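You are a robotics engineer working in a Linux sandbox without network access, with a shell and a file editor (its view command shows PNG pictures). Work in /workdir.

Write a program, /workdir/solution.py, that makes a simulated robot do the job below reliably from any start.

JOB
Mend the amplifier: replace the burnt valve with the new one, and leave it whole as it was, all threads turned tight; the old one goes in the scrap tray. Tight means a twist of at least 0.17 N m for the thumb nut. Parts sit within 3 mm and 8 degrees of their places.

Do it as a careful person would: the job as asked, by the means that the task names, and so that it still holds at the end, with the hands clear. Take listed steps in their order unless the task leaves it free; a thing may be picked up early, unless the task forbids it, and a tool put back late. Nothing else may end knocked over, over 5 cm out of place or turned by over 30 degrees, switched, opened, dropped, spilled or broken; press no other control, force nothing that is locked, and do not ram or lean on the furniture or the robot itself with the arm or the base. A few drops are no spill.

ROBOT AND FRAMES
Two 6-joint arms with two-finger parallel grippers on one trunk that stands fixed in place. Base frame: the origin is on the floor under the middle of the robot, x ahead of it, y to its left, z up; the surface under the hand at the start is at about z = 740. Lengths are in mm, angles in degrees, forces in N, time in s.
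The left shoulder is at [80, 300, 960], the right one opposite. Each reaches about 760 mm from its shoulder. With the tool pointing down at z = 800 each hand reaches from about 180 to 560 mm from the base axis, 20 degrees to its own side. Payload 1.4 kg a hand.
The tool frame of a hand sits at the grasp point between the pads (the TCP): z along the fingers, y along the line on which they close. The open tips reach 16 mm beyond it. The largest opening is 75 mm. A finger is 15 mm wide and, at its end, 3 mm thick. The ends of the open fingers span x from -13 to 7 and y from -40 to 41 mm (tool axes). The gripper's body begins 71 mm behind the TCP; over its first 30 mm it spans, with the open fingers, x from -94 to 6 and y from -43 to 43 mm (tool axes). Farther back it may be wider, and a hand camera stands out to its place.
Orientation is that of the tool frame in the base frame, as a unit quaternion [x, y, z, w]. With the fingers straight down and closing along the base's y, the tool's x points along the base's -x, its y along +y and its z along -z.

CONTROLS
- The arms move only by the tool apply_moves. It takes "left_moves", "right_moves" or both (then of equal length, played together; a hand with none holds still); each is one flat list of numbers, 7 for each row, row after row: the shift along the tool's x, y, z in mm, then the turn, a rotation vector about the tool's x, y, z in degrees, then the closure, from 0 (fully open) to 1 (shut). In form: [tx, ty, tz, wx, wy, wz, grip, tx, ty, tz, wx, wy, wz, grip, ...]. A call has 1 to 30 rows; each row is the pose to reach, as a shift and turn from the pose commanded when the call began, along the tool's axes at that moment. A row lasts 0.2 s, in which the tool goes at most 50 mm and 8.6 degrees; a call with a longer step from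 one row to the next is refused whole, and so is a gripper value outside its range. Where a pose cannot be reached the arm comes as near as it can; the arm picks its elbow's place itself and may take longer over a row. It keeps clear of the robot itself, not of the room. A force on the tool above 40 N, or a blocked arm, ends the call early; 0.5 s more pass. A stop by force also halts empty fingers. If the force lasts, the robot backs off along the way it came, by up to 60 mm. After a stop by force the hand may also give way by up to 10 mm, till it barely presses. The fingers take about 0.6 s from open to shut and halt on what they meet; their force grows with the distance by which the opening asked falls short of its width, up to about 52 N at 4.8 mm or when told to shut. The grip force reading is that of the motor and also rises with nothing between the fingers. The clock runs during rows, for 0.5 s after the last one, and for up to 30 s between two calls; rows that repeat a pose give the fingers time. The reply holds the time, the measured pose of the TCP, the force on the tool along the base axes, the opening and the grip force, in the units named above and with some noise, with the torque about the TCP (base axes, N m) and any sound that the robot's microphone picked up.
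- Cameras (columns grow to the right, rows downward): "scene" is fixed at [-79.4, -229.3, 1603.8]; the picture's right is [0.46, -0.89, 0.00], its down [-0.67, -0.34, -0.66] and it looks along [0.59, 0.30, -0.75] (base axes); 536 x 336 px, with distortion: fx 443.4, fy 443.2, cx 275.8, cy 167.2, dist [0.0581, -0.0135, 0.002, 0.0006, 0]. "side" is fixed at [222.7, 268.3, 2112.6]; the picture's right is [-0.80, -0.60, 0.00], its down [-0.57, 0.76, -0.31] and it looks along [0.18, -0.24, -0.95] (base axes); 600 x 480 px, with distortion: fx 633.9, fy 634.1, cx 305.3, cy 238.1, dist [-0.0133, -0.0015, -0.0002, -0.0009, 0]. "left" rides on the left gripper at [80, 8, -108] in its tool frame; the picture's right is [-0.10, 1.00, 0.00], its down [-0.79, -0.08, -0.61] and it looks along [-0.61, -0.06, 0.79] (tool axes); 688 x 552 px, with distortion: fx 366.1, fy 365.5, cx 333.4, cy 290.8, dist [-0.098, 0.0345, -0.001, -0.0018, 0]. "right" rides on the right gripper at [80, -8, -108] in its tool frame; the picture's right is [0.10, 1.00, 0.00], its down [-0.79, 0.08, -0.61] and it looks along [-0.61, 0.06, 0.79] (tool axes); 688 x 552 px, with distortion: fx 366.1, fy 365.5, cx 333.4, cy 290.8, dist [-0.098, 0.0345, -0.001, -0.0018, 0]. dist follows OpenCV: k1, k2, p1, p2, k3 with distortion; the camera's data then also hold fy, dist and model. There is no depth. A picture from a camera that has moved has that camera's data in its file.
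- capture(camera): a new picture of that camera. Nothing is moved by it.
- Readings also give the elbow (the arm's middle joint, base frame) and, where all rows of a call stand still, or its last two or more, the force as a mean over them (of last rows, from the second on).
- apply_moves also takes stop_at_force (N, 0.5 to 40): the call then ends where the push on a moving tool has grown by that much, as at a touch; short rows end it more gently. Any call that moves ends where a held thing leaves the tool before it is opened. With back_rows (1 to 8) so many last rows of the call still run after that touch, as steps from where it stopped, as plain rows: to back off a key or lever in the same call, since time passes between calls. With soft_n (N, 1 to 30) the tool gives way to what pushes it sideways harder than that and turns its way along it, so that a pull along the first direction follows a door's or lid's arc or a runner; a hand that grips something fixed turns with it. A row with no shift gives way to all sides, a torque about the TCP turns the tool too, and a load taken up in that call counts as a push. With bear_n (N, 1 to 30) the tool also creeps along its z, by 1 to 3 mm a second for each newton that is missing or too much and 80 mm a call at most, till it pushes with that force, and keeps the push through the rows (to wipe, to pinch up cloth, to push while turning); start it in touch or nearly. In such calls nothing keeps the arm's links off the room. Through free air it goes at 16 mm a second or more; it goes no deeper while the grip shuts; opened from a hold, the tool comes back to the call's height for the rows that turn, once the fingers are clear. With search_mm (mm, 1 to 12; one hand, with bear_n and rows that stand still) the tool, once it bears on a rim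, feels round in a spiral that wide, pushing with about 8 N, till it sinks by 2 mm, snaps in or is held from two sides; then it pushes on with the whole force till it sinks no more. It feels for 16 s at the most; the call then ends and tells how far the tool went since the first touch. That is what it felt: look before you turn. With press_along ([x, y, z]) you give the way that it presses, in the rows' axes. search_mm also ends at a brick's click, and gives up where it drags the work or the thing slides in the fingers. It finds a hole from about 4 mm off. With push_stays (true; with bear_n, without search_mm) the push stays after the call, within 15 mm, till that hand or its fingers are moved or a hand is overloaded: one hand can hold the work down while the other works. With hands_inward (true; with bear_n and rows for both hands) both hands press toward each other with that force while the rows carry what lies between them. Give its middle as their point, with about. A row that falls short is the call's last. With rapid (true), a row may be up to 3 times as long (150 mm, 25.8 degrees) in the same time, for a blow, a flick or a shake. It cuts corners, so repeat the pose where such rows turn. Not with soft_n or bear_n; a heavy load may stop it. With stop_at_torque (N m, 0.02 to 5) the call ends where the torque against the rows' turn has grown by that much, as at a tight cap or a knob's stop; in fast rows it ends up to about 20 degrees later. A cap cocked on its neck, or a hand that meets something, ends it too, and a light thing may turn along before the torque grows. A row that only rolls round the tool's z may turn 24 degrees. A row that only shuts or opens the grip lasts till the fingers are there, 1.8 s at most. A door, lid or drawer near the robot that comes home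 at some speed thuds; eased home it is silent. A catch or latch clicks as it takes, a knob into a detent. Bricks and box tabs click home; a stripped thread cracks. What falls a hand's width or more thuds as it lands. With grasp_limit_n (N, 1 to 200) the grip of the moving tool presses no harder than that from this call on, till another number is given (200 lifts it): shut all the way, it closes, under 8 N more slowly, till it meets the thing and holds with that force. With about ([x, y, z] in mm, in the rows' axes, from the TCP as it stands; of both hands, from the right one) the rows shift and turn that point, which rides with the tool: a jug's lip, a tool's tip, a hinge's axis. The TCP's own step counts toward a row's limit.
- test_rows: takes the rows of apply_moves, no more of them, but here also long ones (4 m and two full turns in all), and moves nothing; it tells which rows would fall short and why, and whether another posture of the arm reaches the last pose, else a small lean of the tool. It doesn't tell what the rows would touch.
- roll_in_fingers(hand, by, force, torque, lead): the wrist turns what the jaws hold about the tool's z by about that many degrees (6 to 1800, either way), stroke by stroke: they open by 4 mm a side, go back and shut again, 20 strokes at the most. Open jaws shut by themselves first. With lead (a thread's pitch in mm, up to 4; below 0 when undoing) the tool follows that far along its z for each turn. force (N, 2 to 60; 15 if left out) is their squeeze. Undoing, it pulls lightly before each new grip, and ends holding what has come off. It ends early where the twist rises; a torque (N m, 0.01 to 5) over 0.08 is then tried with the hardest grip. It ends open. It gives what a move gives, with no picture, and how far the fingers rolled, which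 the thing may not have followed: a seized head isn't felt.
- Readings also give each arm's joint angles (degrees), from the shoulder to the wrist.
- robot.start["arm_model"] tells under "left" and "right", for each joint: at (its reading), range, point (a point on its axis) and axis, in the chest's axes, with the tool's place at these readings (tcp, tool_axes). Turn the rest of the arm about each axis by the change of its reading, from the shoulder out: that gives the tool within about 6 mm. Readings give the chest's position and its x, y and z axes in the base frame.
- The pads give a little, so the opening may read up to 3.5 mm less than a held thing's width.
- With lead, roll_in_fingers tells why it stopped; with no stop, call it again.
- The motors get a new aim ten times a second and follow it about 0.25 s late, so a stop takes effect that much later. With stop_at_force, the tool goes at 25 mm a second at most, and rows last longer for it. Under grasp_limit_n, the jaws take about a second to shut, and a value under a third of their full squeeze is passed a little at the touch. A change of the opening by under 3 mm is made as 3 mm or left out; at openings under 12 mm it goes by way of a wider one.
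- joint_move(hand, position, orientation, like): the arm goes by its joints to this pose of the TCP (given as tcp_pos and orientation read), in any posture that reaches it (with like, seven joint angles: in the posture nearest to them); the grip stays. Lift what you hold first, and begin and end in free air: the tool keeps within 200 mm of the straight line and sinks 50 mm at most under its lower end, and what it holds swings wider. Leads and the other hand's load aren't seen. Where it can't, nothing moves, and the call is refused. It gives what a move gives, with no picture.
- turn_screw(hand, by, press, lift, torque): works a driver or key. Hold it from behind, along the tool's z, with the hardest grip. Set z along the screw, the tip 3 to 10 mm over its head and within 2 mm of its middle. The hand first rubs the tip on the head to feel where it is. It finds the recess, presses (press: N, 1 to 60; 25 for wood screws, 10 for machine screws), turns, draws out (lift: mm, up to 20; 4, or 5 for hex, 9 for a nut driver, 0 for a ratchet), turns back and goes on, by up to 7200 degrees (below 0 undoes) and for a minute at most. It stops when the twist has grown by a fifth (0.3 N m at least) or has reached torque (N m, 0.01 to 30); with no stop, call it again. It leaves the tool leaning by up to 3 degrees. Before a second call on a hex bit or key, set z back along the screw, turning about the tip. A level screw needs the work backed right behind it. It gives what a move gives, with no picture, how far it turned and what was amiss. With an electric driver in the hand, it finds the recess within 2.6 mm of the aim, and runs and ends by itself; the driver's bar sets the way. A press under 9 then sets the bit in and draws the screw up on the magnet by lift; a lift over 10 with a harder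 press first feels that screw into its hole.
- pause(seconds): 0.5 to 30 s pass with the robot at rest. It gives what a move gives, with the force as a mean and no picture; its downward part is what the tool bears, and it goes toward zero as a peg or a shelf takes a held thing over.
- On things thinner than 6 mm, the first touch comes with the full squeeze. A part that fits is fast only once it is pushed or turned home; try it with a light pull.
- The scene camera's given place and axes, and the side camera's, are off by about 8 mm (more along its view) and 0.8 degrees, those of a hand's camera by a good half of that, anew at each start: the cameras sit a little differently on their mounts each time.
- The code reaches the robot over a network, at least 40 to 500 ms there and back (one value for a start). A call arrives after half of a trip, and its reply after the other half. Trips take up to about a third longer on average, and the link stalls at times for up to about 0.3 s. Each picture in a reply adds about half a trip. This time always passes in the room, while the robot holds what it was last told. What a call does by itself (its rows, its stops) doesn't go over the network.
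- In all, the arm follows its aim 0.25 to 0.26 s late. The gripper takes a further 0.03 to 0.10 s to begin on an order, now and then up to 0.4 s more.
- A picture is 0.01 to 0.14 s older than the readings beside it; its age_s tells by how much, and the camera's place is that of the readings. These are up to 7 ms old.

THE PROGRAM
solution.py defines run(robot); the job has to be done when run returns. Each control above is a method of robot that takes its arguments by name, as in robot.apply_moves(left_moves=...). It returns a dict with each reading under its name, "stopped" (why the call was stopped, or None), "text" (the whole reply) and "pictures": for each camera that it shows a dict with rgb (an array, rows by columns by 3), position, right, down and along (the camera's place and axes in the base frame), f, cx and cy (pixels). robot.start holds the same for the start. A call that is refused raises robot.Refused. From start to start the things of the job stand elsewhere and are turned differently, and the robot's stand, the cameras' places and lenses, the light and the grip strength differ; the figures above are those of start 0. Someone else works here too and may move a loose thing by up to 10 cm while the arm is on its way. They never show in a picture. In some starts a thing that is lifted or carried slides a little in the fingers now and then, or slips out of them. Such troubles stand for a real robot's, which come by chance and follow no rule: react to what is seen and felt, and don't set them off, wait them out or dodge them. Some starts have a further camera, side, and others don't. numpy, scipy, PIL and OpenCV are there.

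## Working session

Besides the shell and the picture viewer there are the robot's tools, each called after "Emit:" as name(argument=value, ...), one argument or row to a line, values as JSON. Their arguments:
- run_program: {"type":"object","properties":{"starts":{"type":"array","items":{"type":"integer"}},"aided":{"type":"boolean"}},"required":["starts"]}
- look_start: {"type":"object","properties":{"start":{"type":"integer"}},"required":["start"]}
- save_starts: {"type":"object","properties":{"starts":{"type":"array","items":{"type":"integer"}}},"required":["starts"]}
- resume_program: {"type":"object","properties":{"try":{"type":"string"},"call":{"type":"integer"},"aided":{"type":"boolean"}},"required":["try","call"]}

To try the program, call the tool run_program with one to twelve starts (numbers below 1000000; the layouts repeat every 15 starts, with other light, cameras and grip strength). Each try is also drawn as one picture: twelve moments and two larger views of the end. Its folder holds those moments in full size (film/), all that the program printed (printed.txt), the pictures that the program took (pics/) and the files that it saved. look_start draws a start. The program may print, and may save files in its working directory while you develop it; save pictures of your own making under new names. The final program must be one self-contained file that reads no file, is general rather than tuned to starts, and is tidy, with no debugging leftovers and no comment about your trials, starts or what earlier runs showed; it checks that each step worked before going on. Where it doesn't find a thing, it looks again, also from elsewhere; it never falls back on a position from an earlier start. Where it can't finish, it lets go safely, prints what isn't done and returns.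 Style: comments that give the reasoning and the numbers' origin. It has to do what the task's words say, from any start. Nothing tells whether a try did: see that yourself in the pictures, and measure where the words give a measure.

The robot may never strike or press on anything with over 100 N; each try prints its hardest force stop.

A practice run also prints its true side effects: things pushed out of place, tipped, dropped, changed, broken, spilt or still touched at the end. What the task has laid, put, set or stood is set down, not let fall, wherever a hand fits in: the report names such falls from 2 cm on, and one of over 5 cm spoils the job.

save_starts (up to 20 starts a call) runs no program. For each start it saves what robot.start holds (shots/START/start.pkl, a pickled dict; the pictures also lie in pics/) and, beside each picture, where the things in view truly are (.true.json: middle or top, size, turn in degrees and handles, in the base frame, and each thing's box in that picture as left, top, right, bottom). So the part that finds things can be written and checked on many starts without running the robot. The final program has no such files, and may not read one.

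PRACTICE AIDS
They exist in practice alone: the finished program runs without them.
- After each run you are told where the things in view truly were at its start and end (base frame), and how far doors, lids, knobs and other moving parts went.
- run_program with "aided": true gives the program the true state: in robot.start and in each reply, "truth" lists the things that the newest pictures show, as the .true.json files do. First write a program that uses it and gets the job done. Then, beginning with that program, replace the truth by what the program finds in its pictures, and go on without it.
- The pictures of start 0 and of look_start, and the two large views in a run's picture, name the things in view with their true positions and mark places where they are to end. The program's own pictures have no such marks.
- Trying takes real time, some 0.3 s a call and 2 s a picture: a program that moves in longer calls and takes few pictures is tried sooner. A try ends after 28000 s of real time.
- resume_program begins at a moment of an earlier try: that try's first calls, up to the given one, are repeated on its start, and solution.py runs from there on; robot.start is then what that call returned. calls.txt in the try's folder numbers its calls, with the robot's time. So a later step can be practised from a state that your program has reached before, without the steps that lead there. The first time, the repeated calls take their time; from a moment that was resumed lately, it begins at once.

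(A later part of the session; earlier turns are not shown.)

```bash
cd /workdir; sed -n 330,670p src/50_job.py
```

```text
                return
        raise Trouble("the %s is nowhere to be seen" % next(t.name for t in missing if t not in self.things))

    def locate(self, thing):
        """Measure from near where a thing is now on the table; it may have been moved."""
        for _ in range(4):
            expected = apply(thing.pose, thing.middle)
            view = self.view_of(expected, thing, (200, 280))
            self.forget(thing)
            if (pose := self.spot(view, thing)) is None:
                if thing not in (self.stand, self.tray):
                    return self.retrieve(thing)
                self.find(thing)
                continue
            thing.pose = pose
            self.things.append(thing)
            if norm((apply(pose, thing.middle) - expected)[:2]) < 25:
                return
        raise Trouble("the %s can't be made out" % thing.name)

    def on_amplifier(self, thing):
        return box_distance(apply(thing.pose, thing.middle), self.amp, (-130, 130, -38, 102, DECK, 930)) < 0

    def shift_amplifier(self, pose):
        """Correct its pose, and that of all that is on it."""
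        for thing in self.things:
            if thing is not self.held and self.on_amplifier(thing):
                thing.pose = pose @ inv(self.amp) @ thing.pose
        self.amp = pose

    def near_chassis(self, view, pivot):
        """The amplifier's pose as it appears from the arm's present posture."""
        things = [self.cage, self.chassis] if self.seated(self.cage, self.amp) else [self.chassis]
        if not (found := self.match(view, things, [1.5, 1.5, 1.2, 0.2, 0.2, 0.3], apply(self.amp, pivot))):
            raise Trouble("the amplifier is not where it should be", self.chassis)
        return found.motion @ self.amp

    def locate_amplifier(self):
        view = self.view_of(apply(self.amp, (0, 20, 925)), reach=(150, 230))
        found = find_amplifier(view, CHASSIS + (CAGE if self.seated(self.cage, self.amp) else INSIDE))
        LOG("  amp again", found, self.amp[:2, 3])
        if found and norm(found[:2] - self.amp[:2, 3]) > 6:
            self.shift_amplifier(placed(*found[:3]))
        self.shift_amplifier(self.near_chassis(view, (0, 0, 850)))

    def seated(self, thing, seat):
        """Is it known to stand in or on this seat, in whatever turn?"""
        off = apply(inv(seat), thing.pose[:3, 3])
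        return (thing in self.things and thing is not self.held and between(thing.pose[:3, 2], UP) < 10
                and norm(off[:2]) < 6 and abs(off[2]) < 16)

    def free_places(self, thing, places):
        """The gap round a thing in each of some places on the table, to obstacles and to what isn't bare."""
        # A single cell that looks odd among bare ones is grain.
        bare = self.bare.reshape(len(np.unique(self.ground[:, 0])), -1).astype(np.uint8)
        gaps = 6 * cv2.distanceTransform(np.pad(cv2.medianBlur(bare, 3), 1), cv2.DIST_L2, 5)
        centres, radii = thing.balls()
        points = np.einsum("nij,sj->nsi", (inv(self.room) @ places)[:, :2], np.c_[centres, np.ones(len(radii))])
        cells = np.clip(np.int32((points - self.ground[0, :2]) / 6 + 1.5), 0, np.array(gaps.shape) - 1)
        return np.minimum((gaps[cells[..., 0], cells[..., 1]] - radii).min(1), thing.room(places, self.obstacles(thing)))

    # -- choosing grips

    def rate(self, poses, thing, lift):
        """Merit of tool poses for taking or leaving a thing, with the ways back from there and up."""
        merit, obstacles = np.where(poses[..., 2, 2] < -0.3, 1.0, -9.0), self.obstacles(thing)
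        for way in (poses, backed(poses), raised(poses, lift)):
            good = merit > -1
            if good.any():
                merit[good] = np.minimum(merit[good], self.arm.merit(way[good], obstacles, thing.opening))
        return merit

    def best_place(self, thing, grasp, places, lift, costs=0.0):
        """Of the places (arranged in any shape) for a thing that is held so, the best with its merit."""
        merit = self.rate(places @ inv(grasp), thing, lift) - costs
        best = np.unravel_index(merit.argmax(), merit.shape)
        return merit[best], places[best]

    def best_hold(self, thing, holds, hold_costs, places, lifts, place_costs=0.0):
        """The best way to take a thing so that it can be put in one of the places, and its merit.
        holds: tool poses in the thing's frame; those in one row serve equally well for the places."""
        taking = self.rate(thing.pose @ holds, thing, lifts[0])
        best = -9.0, None
        useless = []    # holds like one that serves no place aren't tried
        for row in np.argsort(hold_costs - taking.max(1))[:150]:
            if taking[row].max() - hold_costs[row] <= max(best[0], -1):
                break
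            hold = holds[row, taking[row].argmax()]
            if any(norm(rotvec(inv(other) @ hold)) < 13 and norm((other - hold)[:3, 3]) < 13 for other in useless):
                continue
            putting = self.best_place(thing, inv(hold), places, lifts[1], place_costs)[0]
            useless += [hold] * int(putting < -3)
            best = max(best, (min(taking[row].max(), putting) - hold_costs[row], hold), key=lambda b: b[0])
        LOG("  hold", thing.name, best[0], best[1] is not None and (best[1][:3, 3], best[1][:3, 2]))
        return best

    # -- handling

    def take(self, thing, centred=True):
        """Note that a thing is in the fingers.  Its round part then lies midway between the pads."""
        grasp = inv(self.arm.pose) @ thing.pose
        point, axis = apply(grasp, thing.axle[0]), grasp[:3, :3] @ thing.axle[1]
        point = point - axis * (point @ axis)
        square = np.degrees(np.cross(axis, unit(axis * (1, 0, 1))))
        self.held, self.grasp = thing, motion(centred * np.r_[0, -point[1], 0, square], point) @ grasp
        self.arm.load = thing.load(self.grasp)
        self.press(-thing.weight)

    def press(self, force):
        """From the next move on, push the held thing down (or draw it up) with this force."""
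        self.arm.effort = -force * UP, apply(self.grasp, self.held.middle)

    def let_go(self):
        self.held.pose = self.arm.pose @ self.grasp
        self.press(0)
        self.arm.relax()
        self.arm.open_to(self.held.opening)
        self.held, self.arm.load = None, []

    def rise(self, height, step=8.0):
        self.arm.line(raised(self.arm.pose, height), step, learn=False)

    def back_off(self):
        """Draw the open hand away from what it has let go, as far as the joints allow."""
        here = self.arm.pose
        for goal in (backed(here), raised(here, 35), backed(here, 25), raised(here, 20), backed(here, 10)):
            if slack(self.arm.joints_for(blend(here, goal, 5))).min() > 0:
                return self.arm.line(goal, learn=False)

    def pick(self, thing, hold, force, turn=2.0):
        arm = self.arm
        arm.open_to(thing.opening)
        self.travel(backed(thing.pose @ hold))
        if self.seated(thing, self.socket):
            thing.pose = self.near_chassis(self.look(), SOCKET * UP) @ inv(self.amp) @ thing.pose
        else:
            self.confirm(thing, 2.5, turn)
        if norm((backed(thing.pose @ hold) - arm.pose)[:3, 3]) > 15:
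            self.travel(backed(thing.pose @ hold))
        arm.approach(thing.pose @ hold, level=1.0, height=1.5, turn=1.5, tries=5)
        width = arm.grip(force)
        LOG("  grip", thing.name, width)
        if abs(width - thing.width) > 3.5:
            raise Trouble("the fingers missed the %s" % thing.name, thing)
        self.take(thing)

    def fetch(self, thing, holds, hold_costs, places, place_costs, force):
        """Take a loose thing so that it can be put in one of the places, and lift it clear of what is round it."""
        lift = max(885 - apply(thing.pose, thing.middle)[2], 30) if self.on_amplifier(thing) else 30
        merit, hold = self.best_hold(thing, holds, hold_costs, places, (lift, 30), place_costs)
        if merit < -0.9:
            raise Trouble("no grip on the %s" % thing.name)
        self.pick(thing, hold, force)
        self.rise(lift)

    def check_grasp(self, plain=5):
        """See that the held thing lies in the fingers as it did.  It can only slide and turn between
        the pads.  One picture tells depth poorly, so a change counts only if it shows plainly."""
        thing, view, pose = self.held, self.look(), self.arm.pose
        if abs(self.arm.opening - thing.width) > 3.5:
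            raise Trouble("the %s has slipped out of the fingers" % thing.name, thing)
        found = self.match(view, [thing], [3, 0.7, 3, 0.7, 4, 0.7], pose[:3, 3], pose[:3, :3])
        LOG("  truth", TRUE(self, thing))
        self.seen_pose = found.motion @ thing.pose if found else thing.pose
        if found and found.shift > plain:
            thing.pose = self.seen_pose
            self.take(thing, centred=plain > 0)
        return view

    def lower(self, place, force=2.0, within=5.0):
        """Bring the held thing straight down till it rests on its place."""
        for force in (force, 2 * force):
            self.press(force)
            self.rise(-2 - max(self.height_over(place), 0), step=2)
            LOG("  lower", motion_of(self.arm.pose @ self.grasp @ inv(place), place[:3, 3]), self.arm.reply[self.arm.hand + "_contact_force"], TRUE(self, self.held))
            if self.height_over(place) < 1.5:
                return
        if self.height_over(place) > within:
            raise Trouble("the %s doesn't come down" % self.held.name)

    def set_down(self, place):
        """Put the held thing on something flat."""
        self.travel(raised(place, 30) @ inv(self.grasp))
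        self.check_grasp()
        self.arm.approach(raised(place, 5) @ inv(self.grasp), level=1.2, height=2.5, turn=1.5, tries=3)
        self.lower(place, within=12)
        self.let_go()
        self.back_off()

    def insert(self, seat, entry, tip, play=1.2, turn=1.0, keyed=False):
        """Feel the held thing into or onto its seat, which its tip first meets from entry mm above.
        The fits take it from about play mm off, and pictures and joints are each good to about a
        millimetre; along a flat line of sight only to two or three.  So it is tried with a light touch,
        each time where the seat is then most likely to be."""
        arm, point = self.arm, apply(self.grasp, tip)
        sight = unit(apply(seat, tip) - (arm.pose @ arm.mount)[:3, 3])
        along = unit(sight[:2])
        axes = np.array([along / np.clip(norm(sight[:2]) / abs(sight[2]), 1.3, 2.4), along[::-1] * (-1, 1) / 1.1])
        cells = np.mgrid[-7:7.1:0.25, -7:7.1:0.25].reshape(2, -1).T
        chance, drift = (1 + ((cells @ axes.T) ** 2).sum(1) / 5) ** -3.5, np.zeros(2)
        rim = entry + 2

        def offset():
            return apply(arm.pose, point) - apply(seat, tip)

        for _ in range(14):
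            aim = cells[chance.argmax()] - drift
            arm.approach(frame((*aim, entry + 4)) @ seat @ inv(self.grasp), point, level=0.6, height=1.6, turn=turn, tries=4)
            # A plain drop leaves the joints at rest that could carry the tip sideways.
            start = offset()
            self.rise(entry - 2.5 - start[2], step=1.5)
            landed = offset()
            self.press(2.5)
            self.rise(-4, step=2)
            # On the rim the arm gives by up to 4 mm, so only half of the way in counts.
            if entry / 2 < offset()[2] < entry - 2.5:
                self.rise(-4, step=2)
            LOG("  peck", aim, start, landed, offset(), TRUE(self, self.held))
            # A keyed thing that stands a little lower than on the rim has its spigot in, but not its pins.
            rim = max(rim, offset()[2])
            if offset()[2] < entry / 2 or keyed and offset()[2] < rim - 1.8 and self.find_key(seat, entry):
                return
            for place in (landed, offset()):
                chance *= 1 - 0.7 * np.exp(-((cells - place[:2]) ** 2).sum(1) / (2 * (0.72 * play) ** 2))
            drift += 0.4 * ((landed - start)[:2] - drift)
            self.press(-self.held.weight)
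            self.rise(entry + 3 - offset()[2], step=2)
        raise Trouble("the %s doesn't go in" % self.held.name)

    def find_key(self, seat, entry):
        """Turn the pressed valve to and fro till it sinks.  Its pins go in from 4 degrees off, and
        the next pin is 45 degrees on."""
        start = self.arm.pose @ self.grasp
        for angle in (6, -6, 12, -12, 18, -18, 0):
            self.arm.line(start @ placed(0, 0, angle, -3) @ inv(self.grasp), step=4, learn=False)
            LOG("  key", angle, self.height_over(seat), TRUE(self, self.held))
            if self.height_over(seat) < entry - 4:
                self.grasp = self.grasp @ placed(0, 0, -angle)
                return True
        return False

    def push(self, force):
        """Press the held thing down on what it has entered, leaving it free to follow sideways."""
        self.press(force)
        self.rise(-3, step=1)

    def height_over(self, place):
        return (self.arm.pose @ self.grasp - place)[2, 3]

    # -- getting to know the place

    def find_work(self):
        """The amplifier's rough place, from the fixed cameras or else from those of the hands."""
        for arm in self.arms.values():
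            arm.sure = True    # the rough aim is near enough for a move that is a plain shift
            arm.line(raised(arm.pose, 985 - arm.pose[2, 3]), step=25, learn=False)
            arm.sure = False
        fixed = [camera for camera in self.robot.start["pictures"] if camera not in SIDE]
        found = [find_amplifier(View(self.robot.capture(camera=camera)["pictures"][camera]), CLOSED) for camera in fixed]
        for arm in self.arms.values():
            for yaw in (0, -35, -70):
                if not any(found):
                    arm.line(frame((280, 300 * SIDE[arm.hand], 1010), attitude(yaw * SIDE[arm.hand], 45)), step=25)
                    found.append(find_amplifier(arm.look(), CLOSED))
        LOG("amp", found)
        if not any(found):
            raise Trouble("the amplifier is nowhere to be seen")
        self.amp = self.room = placed(*max(filter(None, found), key=lambda f: f[3])[:3])
        self.arm = min(self.arms.values(), key=lambda arm: norm(shoulder(arm.hand)[:2] - self.amp[:2, 3]))

    def calibrate(self):
        """Learn the arm's errors and the amplifier's place together, from pictures in varied postures."""
        arm, rough = self.arm, self.amp
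        deviation = np.r_[arm.UNKNOWN, 18, 18, 3]
        # What no offset explains (flex and play) is about 0.4 mm and 0.1 degree.
        scatter = np.diag(np.array([0.4, 0.4, 0.45, 0.11, 0.11, 0.11]) ** 2)
        pivot = np.array([0, 0, 860.0])

        def seen_amp(q, x):
            return inv(arm.camera_pose(q, x[:-3])) @ rough @ placed(*x[-3:])

        def slopes(q, x):
            back = inv(seen_amp(q, x))
            return np.transpose([motion_of(back @ seen_amp(q, x + d), pivot) for d in 0.01 * np.eye(len(x))]) / 0.01

        x, covariance, sightings, pictures = 0 * deviation, np.diag(deviation ** 2), [], []
        rng = np.random.default_rng(0)
        for _ in range(18):
            if len(sightings) >= 10 and (mount := finger_tips(arm, view, pictures)) is not None:
                arm.mount = mount
                self.room = self.chassis.pose = self.cage.pose = self.amp
                self.old.pose = self.socket
                for nut, side in zip(self.nuts, (1, -1)):
                    nut.pose = self.stud(side)
                self.things = [self.chassis, self.cage, self.old, *self.nuts]
                return
            # Of some postures that show the amplifier above the fingers, take the one that tells most.
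            poses = []
            for _ in range(500):
                out = bearing(self.amp[:2, 3] - shoulder(arm.hand)[:2])
                R = attitude(out + rng.uniform(-95, 95), rng.uniform(-5, 45), rng.uniform(-30, 30)) @ arm.mount[:3, :3]
                ray = R @ (rng.uniform(-0.15, 0.15), rng.uniform(-0.45, -0.3), 1)
                eye = apply(self.amp, (rng.uniform(-40, 40), 15, 850)) - rng.uniform(190, 260) * ray
                poses.append(frame(eye, R) @ inv(arm.mount))
            qs, gap = arm.joints_for(poses), 30 if sightings else 55
            good = np.flatnonzero((arm.clearance(qs, self.obstacles()) > gap) & (slack(qs) > 5) & (strain(qs) == 0)
                                  & ((poses @ arm.mount)[:, 2, 3] > 960))[:25]
            gains = [np.linalg.slogdet((J := slopes(qs[i], x)) @ covariance @ J.T + scatter)[1]
                     - 0.002 * np.abs(qs[i] - arm.q).max() for i in good]
            arm.travel(poses[good[np.argmax(gains)]], self.obstacles(), gap - 5)
            view, q = arm.look(), arm.joints
            pictures.append(view.rgb)
            # Fit in the amplifier's frame, where the pose's uncertainty is known.
            view.pose = inv(seen_amp(q, x))
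            J = slopes(q, x)
            spread = np.linalg.cholesky(J @ covariance @ J.T + 6 * scatter)
            found = fit(view, [Body(CLOSED + SLOTS)], spread, pivot)
            LOG("cal", q.round(), found and (round(found.quality, 2), round(found.support), found.z))
            SHOW("cal", view, found)
            if not found or found.quality < 0.3 or found.support < 60:
                continue
            sightings.append((q, seen_amp(q, x) @ found.motion, inv(inv(found.information + 1e-3 * np.eye(6)) + scatter)))
            for _ in range(3):
                H, g = np.diag(deviation ** -2.0), -x / deviation ** 2
                for q, seen, weight in sightings:
                    J, miss = slopes(q, x), motion_of(inv(seen_amp(q, x)) @ seen, pivot)
                    weight = weight / (1 + miss @ weight @ miss / 30) if len(sightings) > 3 else weight
                    H, g = H + J.T @ weight @ J, g + J.T @ weight @ miss
                covariance = inv(H)
                x = x + covariance @ g
            arm.errors, self.amp = x[:-3], rough @ placed(*x[-3:])
            LOG("   x", x, np.array([motion_of(inv(seen_amp(q, x)) @ seen, pivot) for q, seen, _ in sightings]).std(0))
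        raise Trouble("could not measure the arm against the amplifier")
```

```bash
cd /workdir; cat src/52_fallen.py src/60_nuts.py src/80_steps.py src/90_run.py
```

```text
    # -- things that have fallen

    def colour_map(self, view, thing):
        """An image that is 1 where a picture's colour may be the thing's, 0 where it can't, and a half
        where that can't be told.  The cage is grey, a nut is brass, a valve is unlike what it covers."""
        colours = view.features[1::3, 1::3].reshape(-1, 3)
        pixels = np.mgrid[1:view.width:3, 1:view.height:3].T
        rays = view.rays(pixels)
        depth, face = cast(self.things, view.eye, rays)
        shown = (view.hidden[1::3, 1::3].ravel() == 0) & self.over_table(view.eye + depth[:, None] * rays)
        if (shown & (face == 0)).sum() < 100:
            raise NoView("the table is hidden")
        _, red, yellow = (colours - np.median(colours[shown & (face == 0)], 0)).T
        if thing is self.cage:
            like = -(red + yellow + 0.4) / 0.3
        elif thing in self.nuts:
            like = (yellow - red - 0.15) / 0.15
            for nut in set(self.nuts) & set(self.things):
                like[norm(np.cross(rays, apply(nut.pose, NUT_HEAD) - view.eye), axis=1) < 17] = 0
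        else:
            like = np.full(len(face), 0.5)
            for index in np.unique(face[shown & (face >= 0)]):
                part = shown & (face == index)
                like[part] = norm((colours[part] - np.median(colours[part], 0)) * (0.6, 1, 1), axis=1) / 0.15 - 1.5
        like = np.where(shown, np.clip(like, 0, 1), 0.5).reshape(pixels.shape[:2])
        return cv2.resize(np.float32(like), (view.width, view.height))

    def resting_places(self, thing, target):
        """For each attitude of a thing: the places of its middle, if it is let down on the known
        things at each point of a grid round the target."""
        cell = 2 * thing.step
        inner, count = int(140 / cell), int(280 / cell)
        grid = target + cell * np.moveaxis(np.mgrid[-count:count, -count:count, :1], 0, -1)[:, :, 0]
        sky = target + 1e5 * UP
        rays = unit(grid.reshape(-1, 3) - sky)
        height = np.float32(sky[2] + cast(self.things, sky, rays)[0] * rays[:, 2]).reshape(grid.shape[:2])
        centres, radii = thing.balls()
        width = 2 * int(0.7 * radii.min() / cell) + 1
        height = cv2.dilate(height, cv2.getStructuringElement(cv2.MORPH_ELLIPSE, (width, width)))
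        corners = np.vstack([part[1] for part in thing.fixed_edges])
        i, j = (np.array(np.nonzero(self.over_table(grid[inner:-inner, inner:-inner]))) + inner)
        for R in thing.attitudes():
            offsets = (centres - thing.middle) @ R.T
            under = radii - offsets[:, 2]
            # The spheres tell what it rests on; its edges tell better how low it reaches.
            under += ((thing.middle - corners) @ R[2]).max() - under.max()
            di, dj = np.int32(np.round(offsets[:, :2].T / cell))[..., None]
            yield R, np.c_[grid[i, j, :2], (height[i + di, j + dj] + under[:, None]).max(0)]

    def guess_poses(self, view, thing, target, colours):
        """The likeliest poses of a fallen thing: those in which it covers its colours and lies on edges."""
        centres, guesses = thing.balls()[0] - thing.middle, {True: [], False: []}
        for R, places in self.resting_places(thing, target):
            places = places[view.sample(colours, view.project(places)) > 0.4]
            if len(places):
                places = places[view.sample(colours, view.project(places[:, None] + centres @ R.T)).mean(1) > 0.6]
            # Places that lie near each other share one outline.
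            blocks = (places - target + 50) // (100, 100, 40)
            for block in np.unique(blocks, axis=0):
                near = places[(blocks == block).all(1)]
                middle = near[norm(near - near.mean(0), axis=1).argmin()]
                outline = Outline(view, [Body(thing.solids, tool_at(middle, R, thing.middle), 2 * thing.step)], self.things, 50)
                if len(outline.points) > 8:
                    score = view.edge_score(view.project(outline.points + (near - middle)[:, None]), outline.gradients(), 2)
                    pose = tool_at(near[score.argmax()], R, thing.middle)
                    guesses[thing.is_level(pose)].append((-score.max() / np.sqrt(len(outline.points)), pose))
        return [pose for level, count in ((True, 5), (False, 8))
                for _, pose in sorted(guesses[level], key=lambda guess: guess[0])[:count]]

    def weigh(self, view, colours, thing, pose, covariance):
        """Fit a guess to a picture.  Returns how well it is borne out, and its new pose and covariance."""
        middle = apply(pose, thing.middle)
        body = Body(thing.solids, pose, thing.step)
        found = fit(view, [body], np.linalg.cholesky(covariance), middle, self.things)
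        if not found:
            return 0.0, pose, covariance
        body.pose = found.motion @ pose
        # With little of the outline in view, a good match means little.
        quality = found.support / max(found.seen.sum(), 0.6 * len(Outline(view, [body], border=300).points), 12)
        inside = thing.inner_points() @ body.pose[:3, :3].T + body.pose[:3, 3]
        share = view.sample(colours, view.project(inside)).mean()
        LOG("   weigh", apply(inv(self.amp), apply(body.pose, thing.middle)).round(), round(between(body.pose[:3, 2], UP)), thing.is_level(pose), quality, share)
        SHOW("weigh", view, found)
        # A second picture is taken from another posture, which is good to a millimetre or so.
        return quality * min(share / 0.6, 1), body.pose, inv(inv(covariance) + found.information) + np.diag([1.5] * 3 + [0.1] * 3)

    def free_seats(self, thing):
        """The seats into which a thing may have dropped."""
        if thing is self.cage:
            return [self.amp]
        seats, kin = ([self.stud(1), self.stud(-1)], self.nuts) if thing in self.nuts else ([self.hole, self.socket], (self.old, self.new))
        return [seat for seat in seats if not any(self.seated(other, seat) for other in kin)]

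    def look_for(self, thing, target):
        """Seek a fallen thing round a place, and make sure of it from a second side."""
        view = self.view_of(target, reach=(190, 270))
        colours = self.colour_map(view, thing)
        # Lying level is likelier than leaning on something, and it fits less readily by chance.
        guesses = [(pose, [3, 3, 1.5, 1, 1, 5], 1.15) if thing.is_level(pose) else (pose, [3, 3, 5, 7, 7, 7], 1)
                   for pose in self.guess_poses(view, thing, target, colours)]
        guesses += [(raised(seat, 6), [3, 3, 7, 3, 3, 2], 1.15) for seat in self.free_seats(thing)]
        first = [(odds, *self.weigh(view, colours, thing, pose, np.diag(np.square(spread, dtype=float))))
                 for pose, spread, odds in guesses]
        first = sorted([f for f in first if f[1] > thing.least], key=lambda f: -f[0] * f[1])
        if not first:
            return None
        middle, eye = apply(first[0][2], thing.middle), view.eye

        def apart(eyes):
            rays = unit(eyes - middle)
            return np.minimum(np.degrees(np.arccos(rays @ unit(eye - middle))), 40) + 30 * rays[:, 2]

        view = self.view_of(middle, reach=(150, 230), worth=apart)
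        colours, best = self.colour_map(view, thing), (0, None)
        for odds, before, pose, covariance in first[:6]:
            quality, pose, _ = self.weigh(view, colours, thing, pose, covariance)
            if quality > 0.8 * thing.least and odds * (before + quality) > best[0]:
                best = odds * (before + quality), pose
        return best[1]

    def retrieve(self, thing):
        """Find a thing that has fallen or been moved, beginning where it was last."""
        self.lose(thing)
        last = apply(thing.pose, thing.middle)
        below = last - cast(self.things, last, -UP[None])[0] * UP if last[2] > TABLE else last
        places = apply(self.room, [(x, y, TABLE) for x, y in TABLE_SPOTS] + [(x, 40, DECK) for x in (-70, 70)])
        for target in [below, *places[np.argsort(norm(places - below, axis=1))]]:
            with suppress(NoView):
                if (pose := self.look_for(thing, target + 15 * UP)) is not None:
                    # The cage looks the same either way round, and is to stay as it was.
                    flipped = thing is self.cage and pose[:3, 0] @ thing.pose[:3, 0] < 0
                    thing.pose, self.lost = pose @ placed(0, 0, 180 * flipped), None
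                    LOG("  retrieved", thing.name, apply(inv(self.amp), apply(pose, thing.middle)), TRUE(self, thing))
                    return self.things.append(thing)
        raise Trouble("the %s is nowhere to be seen" % thing.name)

    # -- the nuts
    # The far nut is out of reach with the fingers straight down, so they are pitched forward and the
    # hand swings about the stud in strokes.

    NUT_POINT = np.array([-0.5, 0, 10])    # between the tips, which then stay 2.5 mm above the cage
    NUT_PITCH = 20
    NUT_FORCE = 25

    def nut_hold(self, head, yaw):
        return tool_at(head, attitude(self.outward(head) + yaw, self.NUT_PITCH), self.NUT_POINT)

    def swing(self, head):
        """Half the widest stroke that the joints allow."""
        for half in range(90, 20, -5):
            poses = [self.nut_hold(head + dz * UP, yaw) for yaw in np.linspace(-half, half, 9) for dz in (0, 35)]
            if slack(self.arm.joints_for(poses)).min() > 4:
                return half
        raise Trouble("a nut is out of reach")

    def sweep(self, head, start, end, lift=lambda share: 0):
        """Poses of a stroke; lift gives the height over the head for each share of it."""
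        shares = np.linspace(0, 1, int(abs(end - start) / 7.5) + 2)[1:]
        return [self.nut_hold(head + lift(s) * UP, start + s * (end - start)) for s in shares]

    def reach_nut(self, nut, end):
        """Bring the open fingers round a nut on its stud, at one end (1 or -1) of the strokes.
        Returns the nut's head and the yaw there."""
        head = apply(nut.pose, NUT_HEAD)
        yaw = end * self.swing(head)
        self.arm.open_to(nut.opening)
        self.travel(self.nut_hold(head + 35 * UP, yaw))
        view = self.look()
        nut.pose = self.near_chassis(view, apply(inv(self.amp), head)) @ inv(self.amp) @ nut.pose
        if found := self.match(view, [nut], [0.4, 0.4, 1, 0, 0, 0], head):
            nut.pose = found.motion @ nut.pose
        head = apply(nut.pose, NUT_HEAD)
        self.arm.approach(self.nut_hold(head, yaw), self.NUT_POINT, level=1.5, turn=3)
        return head, yaw

    def grip_nut(self, nut, force):
        if abs(self.arm.grip(force) - nut.width) > 2.5:
            raise Trouble("the fingers missed a nut")

    def swing_back(self, nut, head, yaw):
        """Open and go back to the stroke's start, a little higher so that the tips don't drag."""
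        self.arm.open_to(nut.opening)
        self.arm.follow(self.sweep(head, -yaw, yaw, lambda s: min(4, 20 * (1 - s))))
        self.arm.settle(self.nut_hold(head, yaw), self.NUT_POINT, level=2, height=3, turn=3, tries=3)

    def comes_off(self, head, start, end):
        """A stroke that ends with a pull of 9 mm.  On its thread the nut lets the hand follow by 3."""
        arm = self.arm
        low = np.r_[head[:2], apply(arm.pose, self.NUT_POINT)[2]]
        pull = [self.nut_hold(low + dz * UP, end) for dz in (3, 6, 9)]
        arm.follow(self.sweep(low, start, end) + pull, learn=False)
        LOG("stroke", apply(arm.pose, self.NUT_POINT) - low, arm.opening)
        return apply(arm.pose, self.NUT_POINT)[2] > low[2] + 5

    def unscrew(self, nut):
        head, yaw = self.reach_nut(nut, -1)
        self.tight = [other for other in self.tight if other is not nut]
        # The thread has a pitch of 1 mm and lets go after a little over six turns.
        for _ in range(9 * 180 // -yaw):
            self.grip_nut(nut, self.NUT_FORCE)
            if self.comes_off(head, yaw, -yaw):
                nut.pose = frame(apply(self.arm.pose, self.NUT_POINT) - NUT_HEAD)
                self.take(nut)
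                return self.rise(20)
            head[2] -= yaw / 180
            nut.pose = raised(nut.pose, -yaw / 180)
            self.swing_back(nut, head, yaw)
        raise Trouble("a nut doesn't come off")

    def nut_holds(self):
        """Grips across a nut's head from all sides, and their costs.  The first is the one for screwing."""
        figures = np.array([(pitch, depth) for depth in (0, 3, 5) for pitch in range(0, 360, 15)])
        holds = [tool_at(NUT_HEAD, attitude(0, self.NUT_PITCH + pitch), self.NUT_POINT + depth * UP) for pitch, depth in figures]
        return turned(np.eye(4), 10) @ np.array(holds)[:, None], figures[:, 1] / 25 + np.abs(wrap(figures[:, 0])) / 900

    def screwing_hold(self, nut):
        holds = self.nut_holds()[0][0]
        merit = self.rate(nut.pose @ holds, nut, 30)
        return merit.max(), holds[merit.argmax()]

    def nut_places(self, nut, count):
        """The best free places for a nut and their costs: near by, and out of the cage's way.  Where a
        grip can't stand it upright, it is laid on its rim with the head to the robot, for the next."""
        spots = np.mgrid[-240:241:15, -230:60:15, TABLE:TABLE + 1].reshape(3, -1).T
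        places = np.array([frame(place) for place in apply(self.room, spots)])
        gaps = self.free_places(nut, places)
        costs = (np.maximum(40 - gaps, 0) / 60 + np.maximum(-110 - spots[:, 1], 0) / 250
                 + norm(places[:, :2, 3] - nut.pose[:2, 3], axis=1) / 1000)
        good = [i for i in np.argsort(costs) if gaps[i] > 15][:count]
        if not good:
            raise Trouble("no room for a nut")
        on_rim = [tool_at(11.85 * UP, rot(z=self.outward(places[good[0], :, 3]) + yaw) @ rot(y=-90), NUT_HEAD) for yaw in (-40, 0, 40)]
        costs = costs[good, None] - costs[good[0]] + (0, 0.5, 0.5, 0.5)
        return turned(places[good, None] @ np.array([np.eye(4), *on_rim]), 15), costs[..., None]

    def park_nut(self, nut):
        """Stand a nut on the open table, from the hand or from wherever it has fallen."""
        for _ in range(5):
            if not self.held:
                if nut not in self.things:
                    self.retrieve(nut)
                if self.on_table(nut) and self.screwing_hold(nut)[0] > 0.1:
                    return
                self.note_bare(self.view_of(apply(self.room, (0, -130, TABLE)), reach=(260, 360)))
                holds, costs = self.nut_holds()
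                self.fetch(nut, holds.reshape(-1, 1, 4, 4), np.repeat(costs, holds.shape[1]), *self.nut_places(nut, 16), 35)
            self.check_grasp()
            self.put_down()
            self.confirm(nut, 2, 2)
            LOG("  parked", apply(inv(self.amp), nut.pose[:3, 3]), TRUE(self, nut))
        raise Trouble("a nut can't be stood up")

    def remove_nut(self, nut, side):
        if self.seated(nut, self.stud(side)):
            self.note_bare(self.view_of(apply(self.room, (60 * side, -130, TABLE)), reach=(260, 360)))
            self.unscrew(nut)
        self.park_nut(nut)

    def start_nut(self, nut, side):
        """Take a nut from the table, slip it over a stud and turn it onto the thread."""
        arm = self.arm
        self.park_nut(nut)
        self.pick(nut, self.screwing_hold(nut)[1], 40, turn=0)
        self.rise(25)
        seat = raised(self.stud(side), THREAD)
        seat = seat @ placed(0, 0, self.outward(seat[:, 3]) + 180 - bearing((seat @ inv(self.grasp))[:2, 0]))
        self.travel(raised(seat, STUD_LEAD + 25) @ inv(self.grasp))
        arm.line(raised(seat, STUD_LEAD + 14) @ inv(self.grasp), step=3)
        view = self.check_grasp(plain=0)
        seat = self.near_chassis(view, (side * STUD_X, 0, STUD_TOP)) @ inv(self.amp) @ seat
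        self.insert(seat, STUD_LEAD, (0, 0, 0), play=0.8)
        self.lower(seat)
        head, end = apply(arm.pose, self.NUT_POINT), -self.swing(apply(seat, NUT_HEAD))
        arm.follow(self.sweep(head, 0, end + 5), learn=False)
        self.press(-nut.weight)
        if self.comes_off(head, end + 5, end):
            raise Trouble("a nut doesn't take the thread")
        self.let_go()
        nut.pose = raised(self.stud(side), THREAD + end / 360)
        self.back_off()

    def screw_down(self, nut):
        """Run a nut down and tighten it, till the twist is 0.28 N m above that of the free strokes.
        That is the 0.17 N m asked for and well over twice the scatter of the joints' friction.
        The fingers slip round the knurled head at about 0.01 N m for each newton of grip, which
        limits the twist; it swells and ebbs every 30 degrees, so it is read every 8."""
        arm = self.arm
        head, yaw = self.reach_nut(nut, 1)
        free, force, down = [], 40, self.amp[2, 3] + CAGE_TOP
        for _ in range(10 * 180 // yaw):
            near = nut.pose[2, 3] < down + 2 and len(free) >= 3
            self.grip_nut(nut, force if near else 20)
            marks = np.r_[yaw, np.arange(32 * near, -1, -8) - yaw]
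            for start, end in zip(marks, marks[1:]):
                arm.follow(self.sweep(head, start, end), learn=False)
                if not near:
                    free.append(arm.twist)
                twist = arm.twist - np.median(free)
                LOG("  down", end, force, nut.pose[2, 3], apply(arm.pose, self.NUT_POINT) - head, arm.opening, twist, TRUE(self, nut))
                if near and twist >= 0.28:
                    arm.relax()
                    arm.open_to(nut.opening)
                    nut.pose = raised(nut.pose, down - nut.pose[2, 3])
                    self.tight.append(nut)
                    self.back_off()
                    return print("a nut is tight at %.2f N m" % twist)
                force += 2 * (near and twist > 0.1)
            drop = min(yaw / 180, nut.pose[2, 3] - down)
            head[2] -= drop
            nut.pose = raised(nut.pose, -drop)
            self.swing_back(nut, head, yaw)
        raise Trouble("a nut doesn't get tight")

    def replace_nut(self, nut, side):
        if not self.seated(nut, self.stud(side)):
            self.start_nut(nut, side)
        if nut not in self.tight:
            self.screw_down(nut)

    # -- the cage
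    # Its lower edge has to rise 109 mm to clear the studs.

    CAGE_LIFT = 125

    def cage_holds(self):
        most = 30 if self.cage.is_level(self.cage.pose) else 60
        tilts = np.array([(end, pitch, lean) for end in (0, 180) for pitch in range(-10, 51, 10) for lean in range(-most, most + 1, 10)])
        holds = [tool_at(HANDLE, attitude(*tilt), (-2, 0, 6)) for tilt in tilts]
        return np.array(holds)[:, None], norm(tilts[:, 1:] * (1, 1.5), axis=1) / (5 * most)

    def cage_places(self):
        """Free places in front of the amplifier; the narrower, the more they cost."""
        places = np.array([self.room @ placed(x, y, yaw, TABLE - DECK) for x in range(-150, 200, 25)
                           for y in range(-270, -100, 20) for yaw in range(-60, 61, 15)])
        gaps = self.free_places(self.cage, places)
        LOG("  cage places", np.sort(gaps)[::-1][[0, 20, 100]])
        good = np.argsort(-gaps)[:150]
        good = good[gaps[good] > 20]
        if not len(good):
            raise Trouble("no room for the cage")
        return places[good], np.maximum(60 - gaps[good], 0) / 60

    def carry_cage(self, place):
        """Straight up by the handle from where it is, righting it on the way, and level across to above a place."""
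        arm, start = self.arm, self.arm.pose @ self.grasp
        above = tool_at(np.r_[apply(start, HANDLE)[:2], HANDLE[2] + self.CAGE_LIFT], rot(z=bearing(start[:2, 0])), HANDLE)
        arm.line(above @ inv(self.grasp), step=7, learn=False)
        arm.line(raised(place, self.CAGE_LIFT - place[2, 3]) @ inv(self.grasp), step=15, learn=False)

    def cage_hold(self, places, costs=0.0):
        lifts = self.CAGE_LIFT + HANDLE[2] - apply(self.cage.pose, HANDLE)[2], self.CAGE_LIFT - places[0, 2, 3]
        merit, hold = self.best_hold(self.cage, *self.cage_holds(), places, lifts, costs)
        if merit < -0.9:
            raise Trouble("no grip on the cage")
        return hold

    def park_cage(self):
        """Stand it on the open table, from the amplifier, from the hand or from wherever it has fallen."""
        cage = self.cage
        if not self.held:
            if self.on_table(cage) and cage.room(cage.pose, self.chassis.boxes()) > 20:
                return
            self.note_bare(self.view_of(apply(self.room, (0, -190, TABLE)), reach=(260, 360)))
            self.pick(cage, self.cage_hold(*self.cage_places()), 50, turn=0.6)
        self.closed = False
        places, costs = self.cage_places()
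        place = self.best_place(cage, self.grasp, places, self.CAGE_LIFT + DECK - TABLE, costs)[1]
        LOG("  cage place", apply(inv(self.amp), place[:3, 3]), wrap(bearing(place[:2, 0]) - bearing(self.amp[:2, 0])))
        self.carry_cage(place)
        self.arm.line(raised(place, 30) @ inv(self.grasp), step=15, learn=False)
        self.set_down(place)
        self.confirm(cage, 2, 1)
        LOG("  parked", TRUE(self, cage))

    def lower_cage(self):
        cage, arm = self.cage, self.arm
        self.park_cage()
        hold = self.cage_hold(self.amp[None])
        # The cage will hide the chassis, so measure that first, from where the hand is going to be.
        arm.open_to(FULL_OPENING)
        self.travel(raised(self.amp, 25) @ hold)
        self.shift_amplifier(self.near_chassis(self.look(), (0, 0, 850)))
        self.pick(cage, hold, 50, turn=1)
        self.carry_cage(self.amp)
        self.check_grasp()
        entry = STUD_TOP - CAGE_TOP + 2
        arm.line(raised(self.amp, entry + 12) @ inv(self.grasp), step=6, learn=False)
        self.check_grasp(plain=0)
        self.insert(self.amp, entry, CAGE_TOP * UP, turn=0.35)
        self.lower(self.amp, 4, within=3)
        self.let_go()
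        cage.pose = self.amp
        self.back_off()

    def replace_cage(self):
        # If it has slipped, it may have dropped home by itself; on a stud's tip that end is 15 mm higher.
        ends = apply(inv(self.amp) @ self.cage.pose, [(x, 0, CAGE_TOP) for x in (-STUD_X, STUD_X)])
        if self.held or norm(ends - [(x, 0, CAGE_TOP) for x in (-STUD_X, STUD_X)], axis=1).max() > 5:
            self.lower_cage()
        self.confirm(self.cage, 1, 0.3)
        self.cage.pose, self.closed = self.amp, True
        LOG("  cage on", TRUE(self, self.cage))

    # -- when something goes wrong

    def recover(self, missing):
        """Get the hand free, and stop trusting the place of what has gone missing."""
        arm, thing = self.arm, self.held
        if thing and abs(arm.opening - thing.width) > 3.5:
            thing.pose = arm.pose @ self.grasp
            self.press(0)
            self.held, arm.load, missing = None, [], thing
        if missing not in (None, self.chassis, self.held):
            self.lose(missing)
        if self.held:
            # What doesn't follow a pull of 20 mm (8 N) is fast in a socket or on a thread.
            low = arm.pose
            self.press(-thing.weight)
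            if slack(arm.joints_for(raised(low, 20))) > 0:
                self.rise(20, step=4)
                if arm.pose[2, 3] < low[2, 3] + 8:
                    self.let_go()
        if not self.held:
            arm.relax()
            arm.open_to(max(arm.opening, 36))
            self.back_off()
            if missing is self.chassis:
                self.locate_amplifier()

    def regain(self):
        """Find what is lost.  The burnt valve may already be where it belongs."""
        if self.lost is self.old and self.tray_is_filled():
            self.lost, self.scrapped = None, True
        elif self.lost:
            self.retrieve(self.lost)

    def put_down(self):
        """Leave the held thing on a free part of the table."""
        thing = self.held
        if thing is self.cage:
            return self.park_cage()
        if thing in self.nuts:
            places, costs = self.nut_places(thing, 60)
        else:
            places = np.array([lying(*apply(self.room, (x, y, 0))[:2], yaw)
                               for x in range(-300, 130, 30) for y in range(-260, -80, 30) for yaw in range(0, 360, 20)])
            places, costs = turned(places[np.argsort(-self.free_places(thing, places))[:200]], 15), 0.0
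        merit, place = self.best_place(thing, self.grasp, places, 30, costs)
        if merit < -0.9:
            raise Trouble("no place for the %s" % thing.name)
        self.set_down(place)

    def clear_hand(self):
        if self.held:
            self.put_down()
        self.travel(frame((280, 300 * SIDE[self.arm.hand], 985), attitude(0, 10)))

    def attempt(self, name, step, *arguments, tries=6, seek=True):
        """Each step can be begun anew from whatever state a failed try has left.  Returns whether it worked."""
        for _ in range(tries):
            try:
                trouble, self.trouble = self.trouble, None
                if trouble and self.things:
                    self.recover(getattr(trouble, "missing", None))
                if seek:
                    self.regain()
                step(*arguments)
                return True
            except Exception as trouble:    # whatever it is, the arm must not be left in the work
                self.trouble = trouble
                print("%s: %s" % (name, trouble))
        return False

    # -- the whole job

    def on_nuts(self, name, step):
        """Do a step for both nuts.  One that has fallen out of sight or reach is left for later."""
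        for nut, side in zip(self.nuts, (1, -1)):
            if not self.attempt(name, step, nut, side, tries=4):
                if self.held or self.seated(nut, self.stud(side)):
                    return False
                self.lost = None
        return True

    def mend(self):
        do = self.attempt
        ready = (do("finding the amplifier", self.find_work) and do("measuring the arm", self.calibrate)
                 and do("finding the loose parts", self.survey) and do("standing the new valve", self.stand_valve))
        # A nut that has fallen behind the cage can only be got at with the cage off.  If that happens
        # while the nuts go back on, it takes a second round.
        for _ in range(2):
            ready = (ready and self.on_nuts("taking off a nut", self.remove_nut) and do("taking off the cage", self.park_cage)
                     and do("scrapping the burnt valve", self.scrap_valve) and do("fitting the new valve", self.fit_valve)
                     and self.on_nuts("gathering a nut", lambda nut, _: self.park_nut(nut)))
            at_hand = all(self.on_table(nut) for nut in self.nuts)
            ready = ready and do("putting back the cage", self.replace_cage) and self.on_nuts("screwing on a nut", self.replace_nut)
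            if not ready or not at_hand or len(self.tight) == len(self.nuts):
                break
        if self.arm:
            do("clearing the hand", self.clear_hand, seek=False)

    def undone(self):
        states = {"the burnt valve is not in the tray": self.scrapped, "the new valve is not fitted": self.fitted,
                  "the cage is not on": self.closed, "a nut is not on tight": len(self.tight) == len(self.nuts),
                  "the hand is not clear": not self.trouble}
        return [what for what, done in states.items() if not done]


def run(robot):
    job = Job(robot)
    job.mend()
    print("NOT DONE: " + "; ".join(job.undone()) if job.undone() else "The amplifier is mended.")
```

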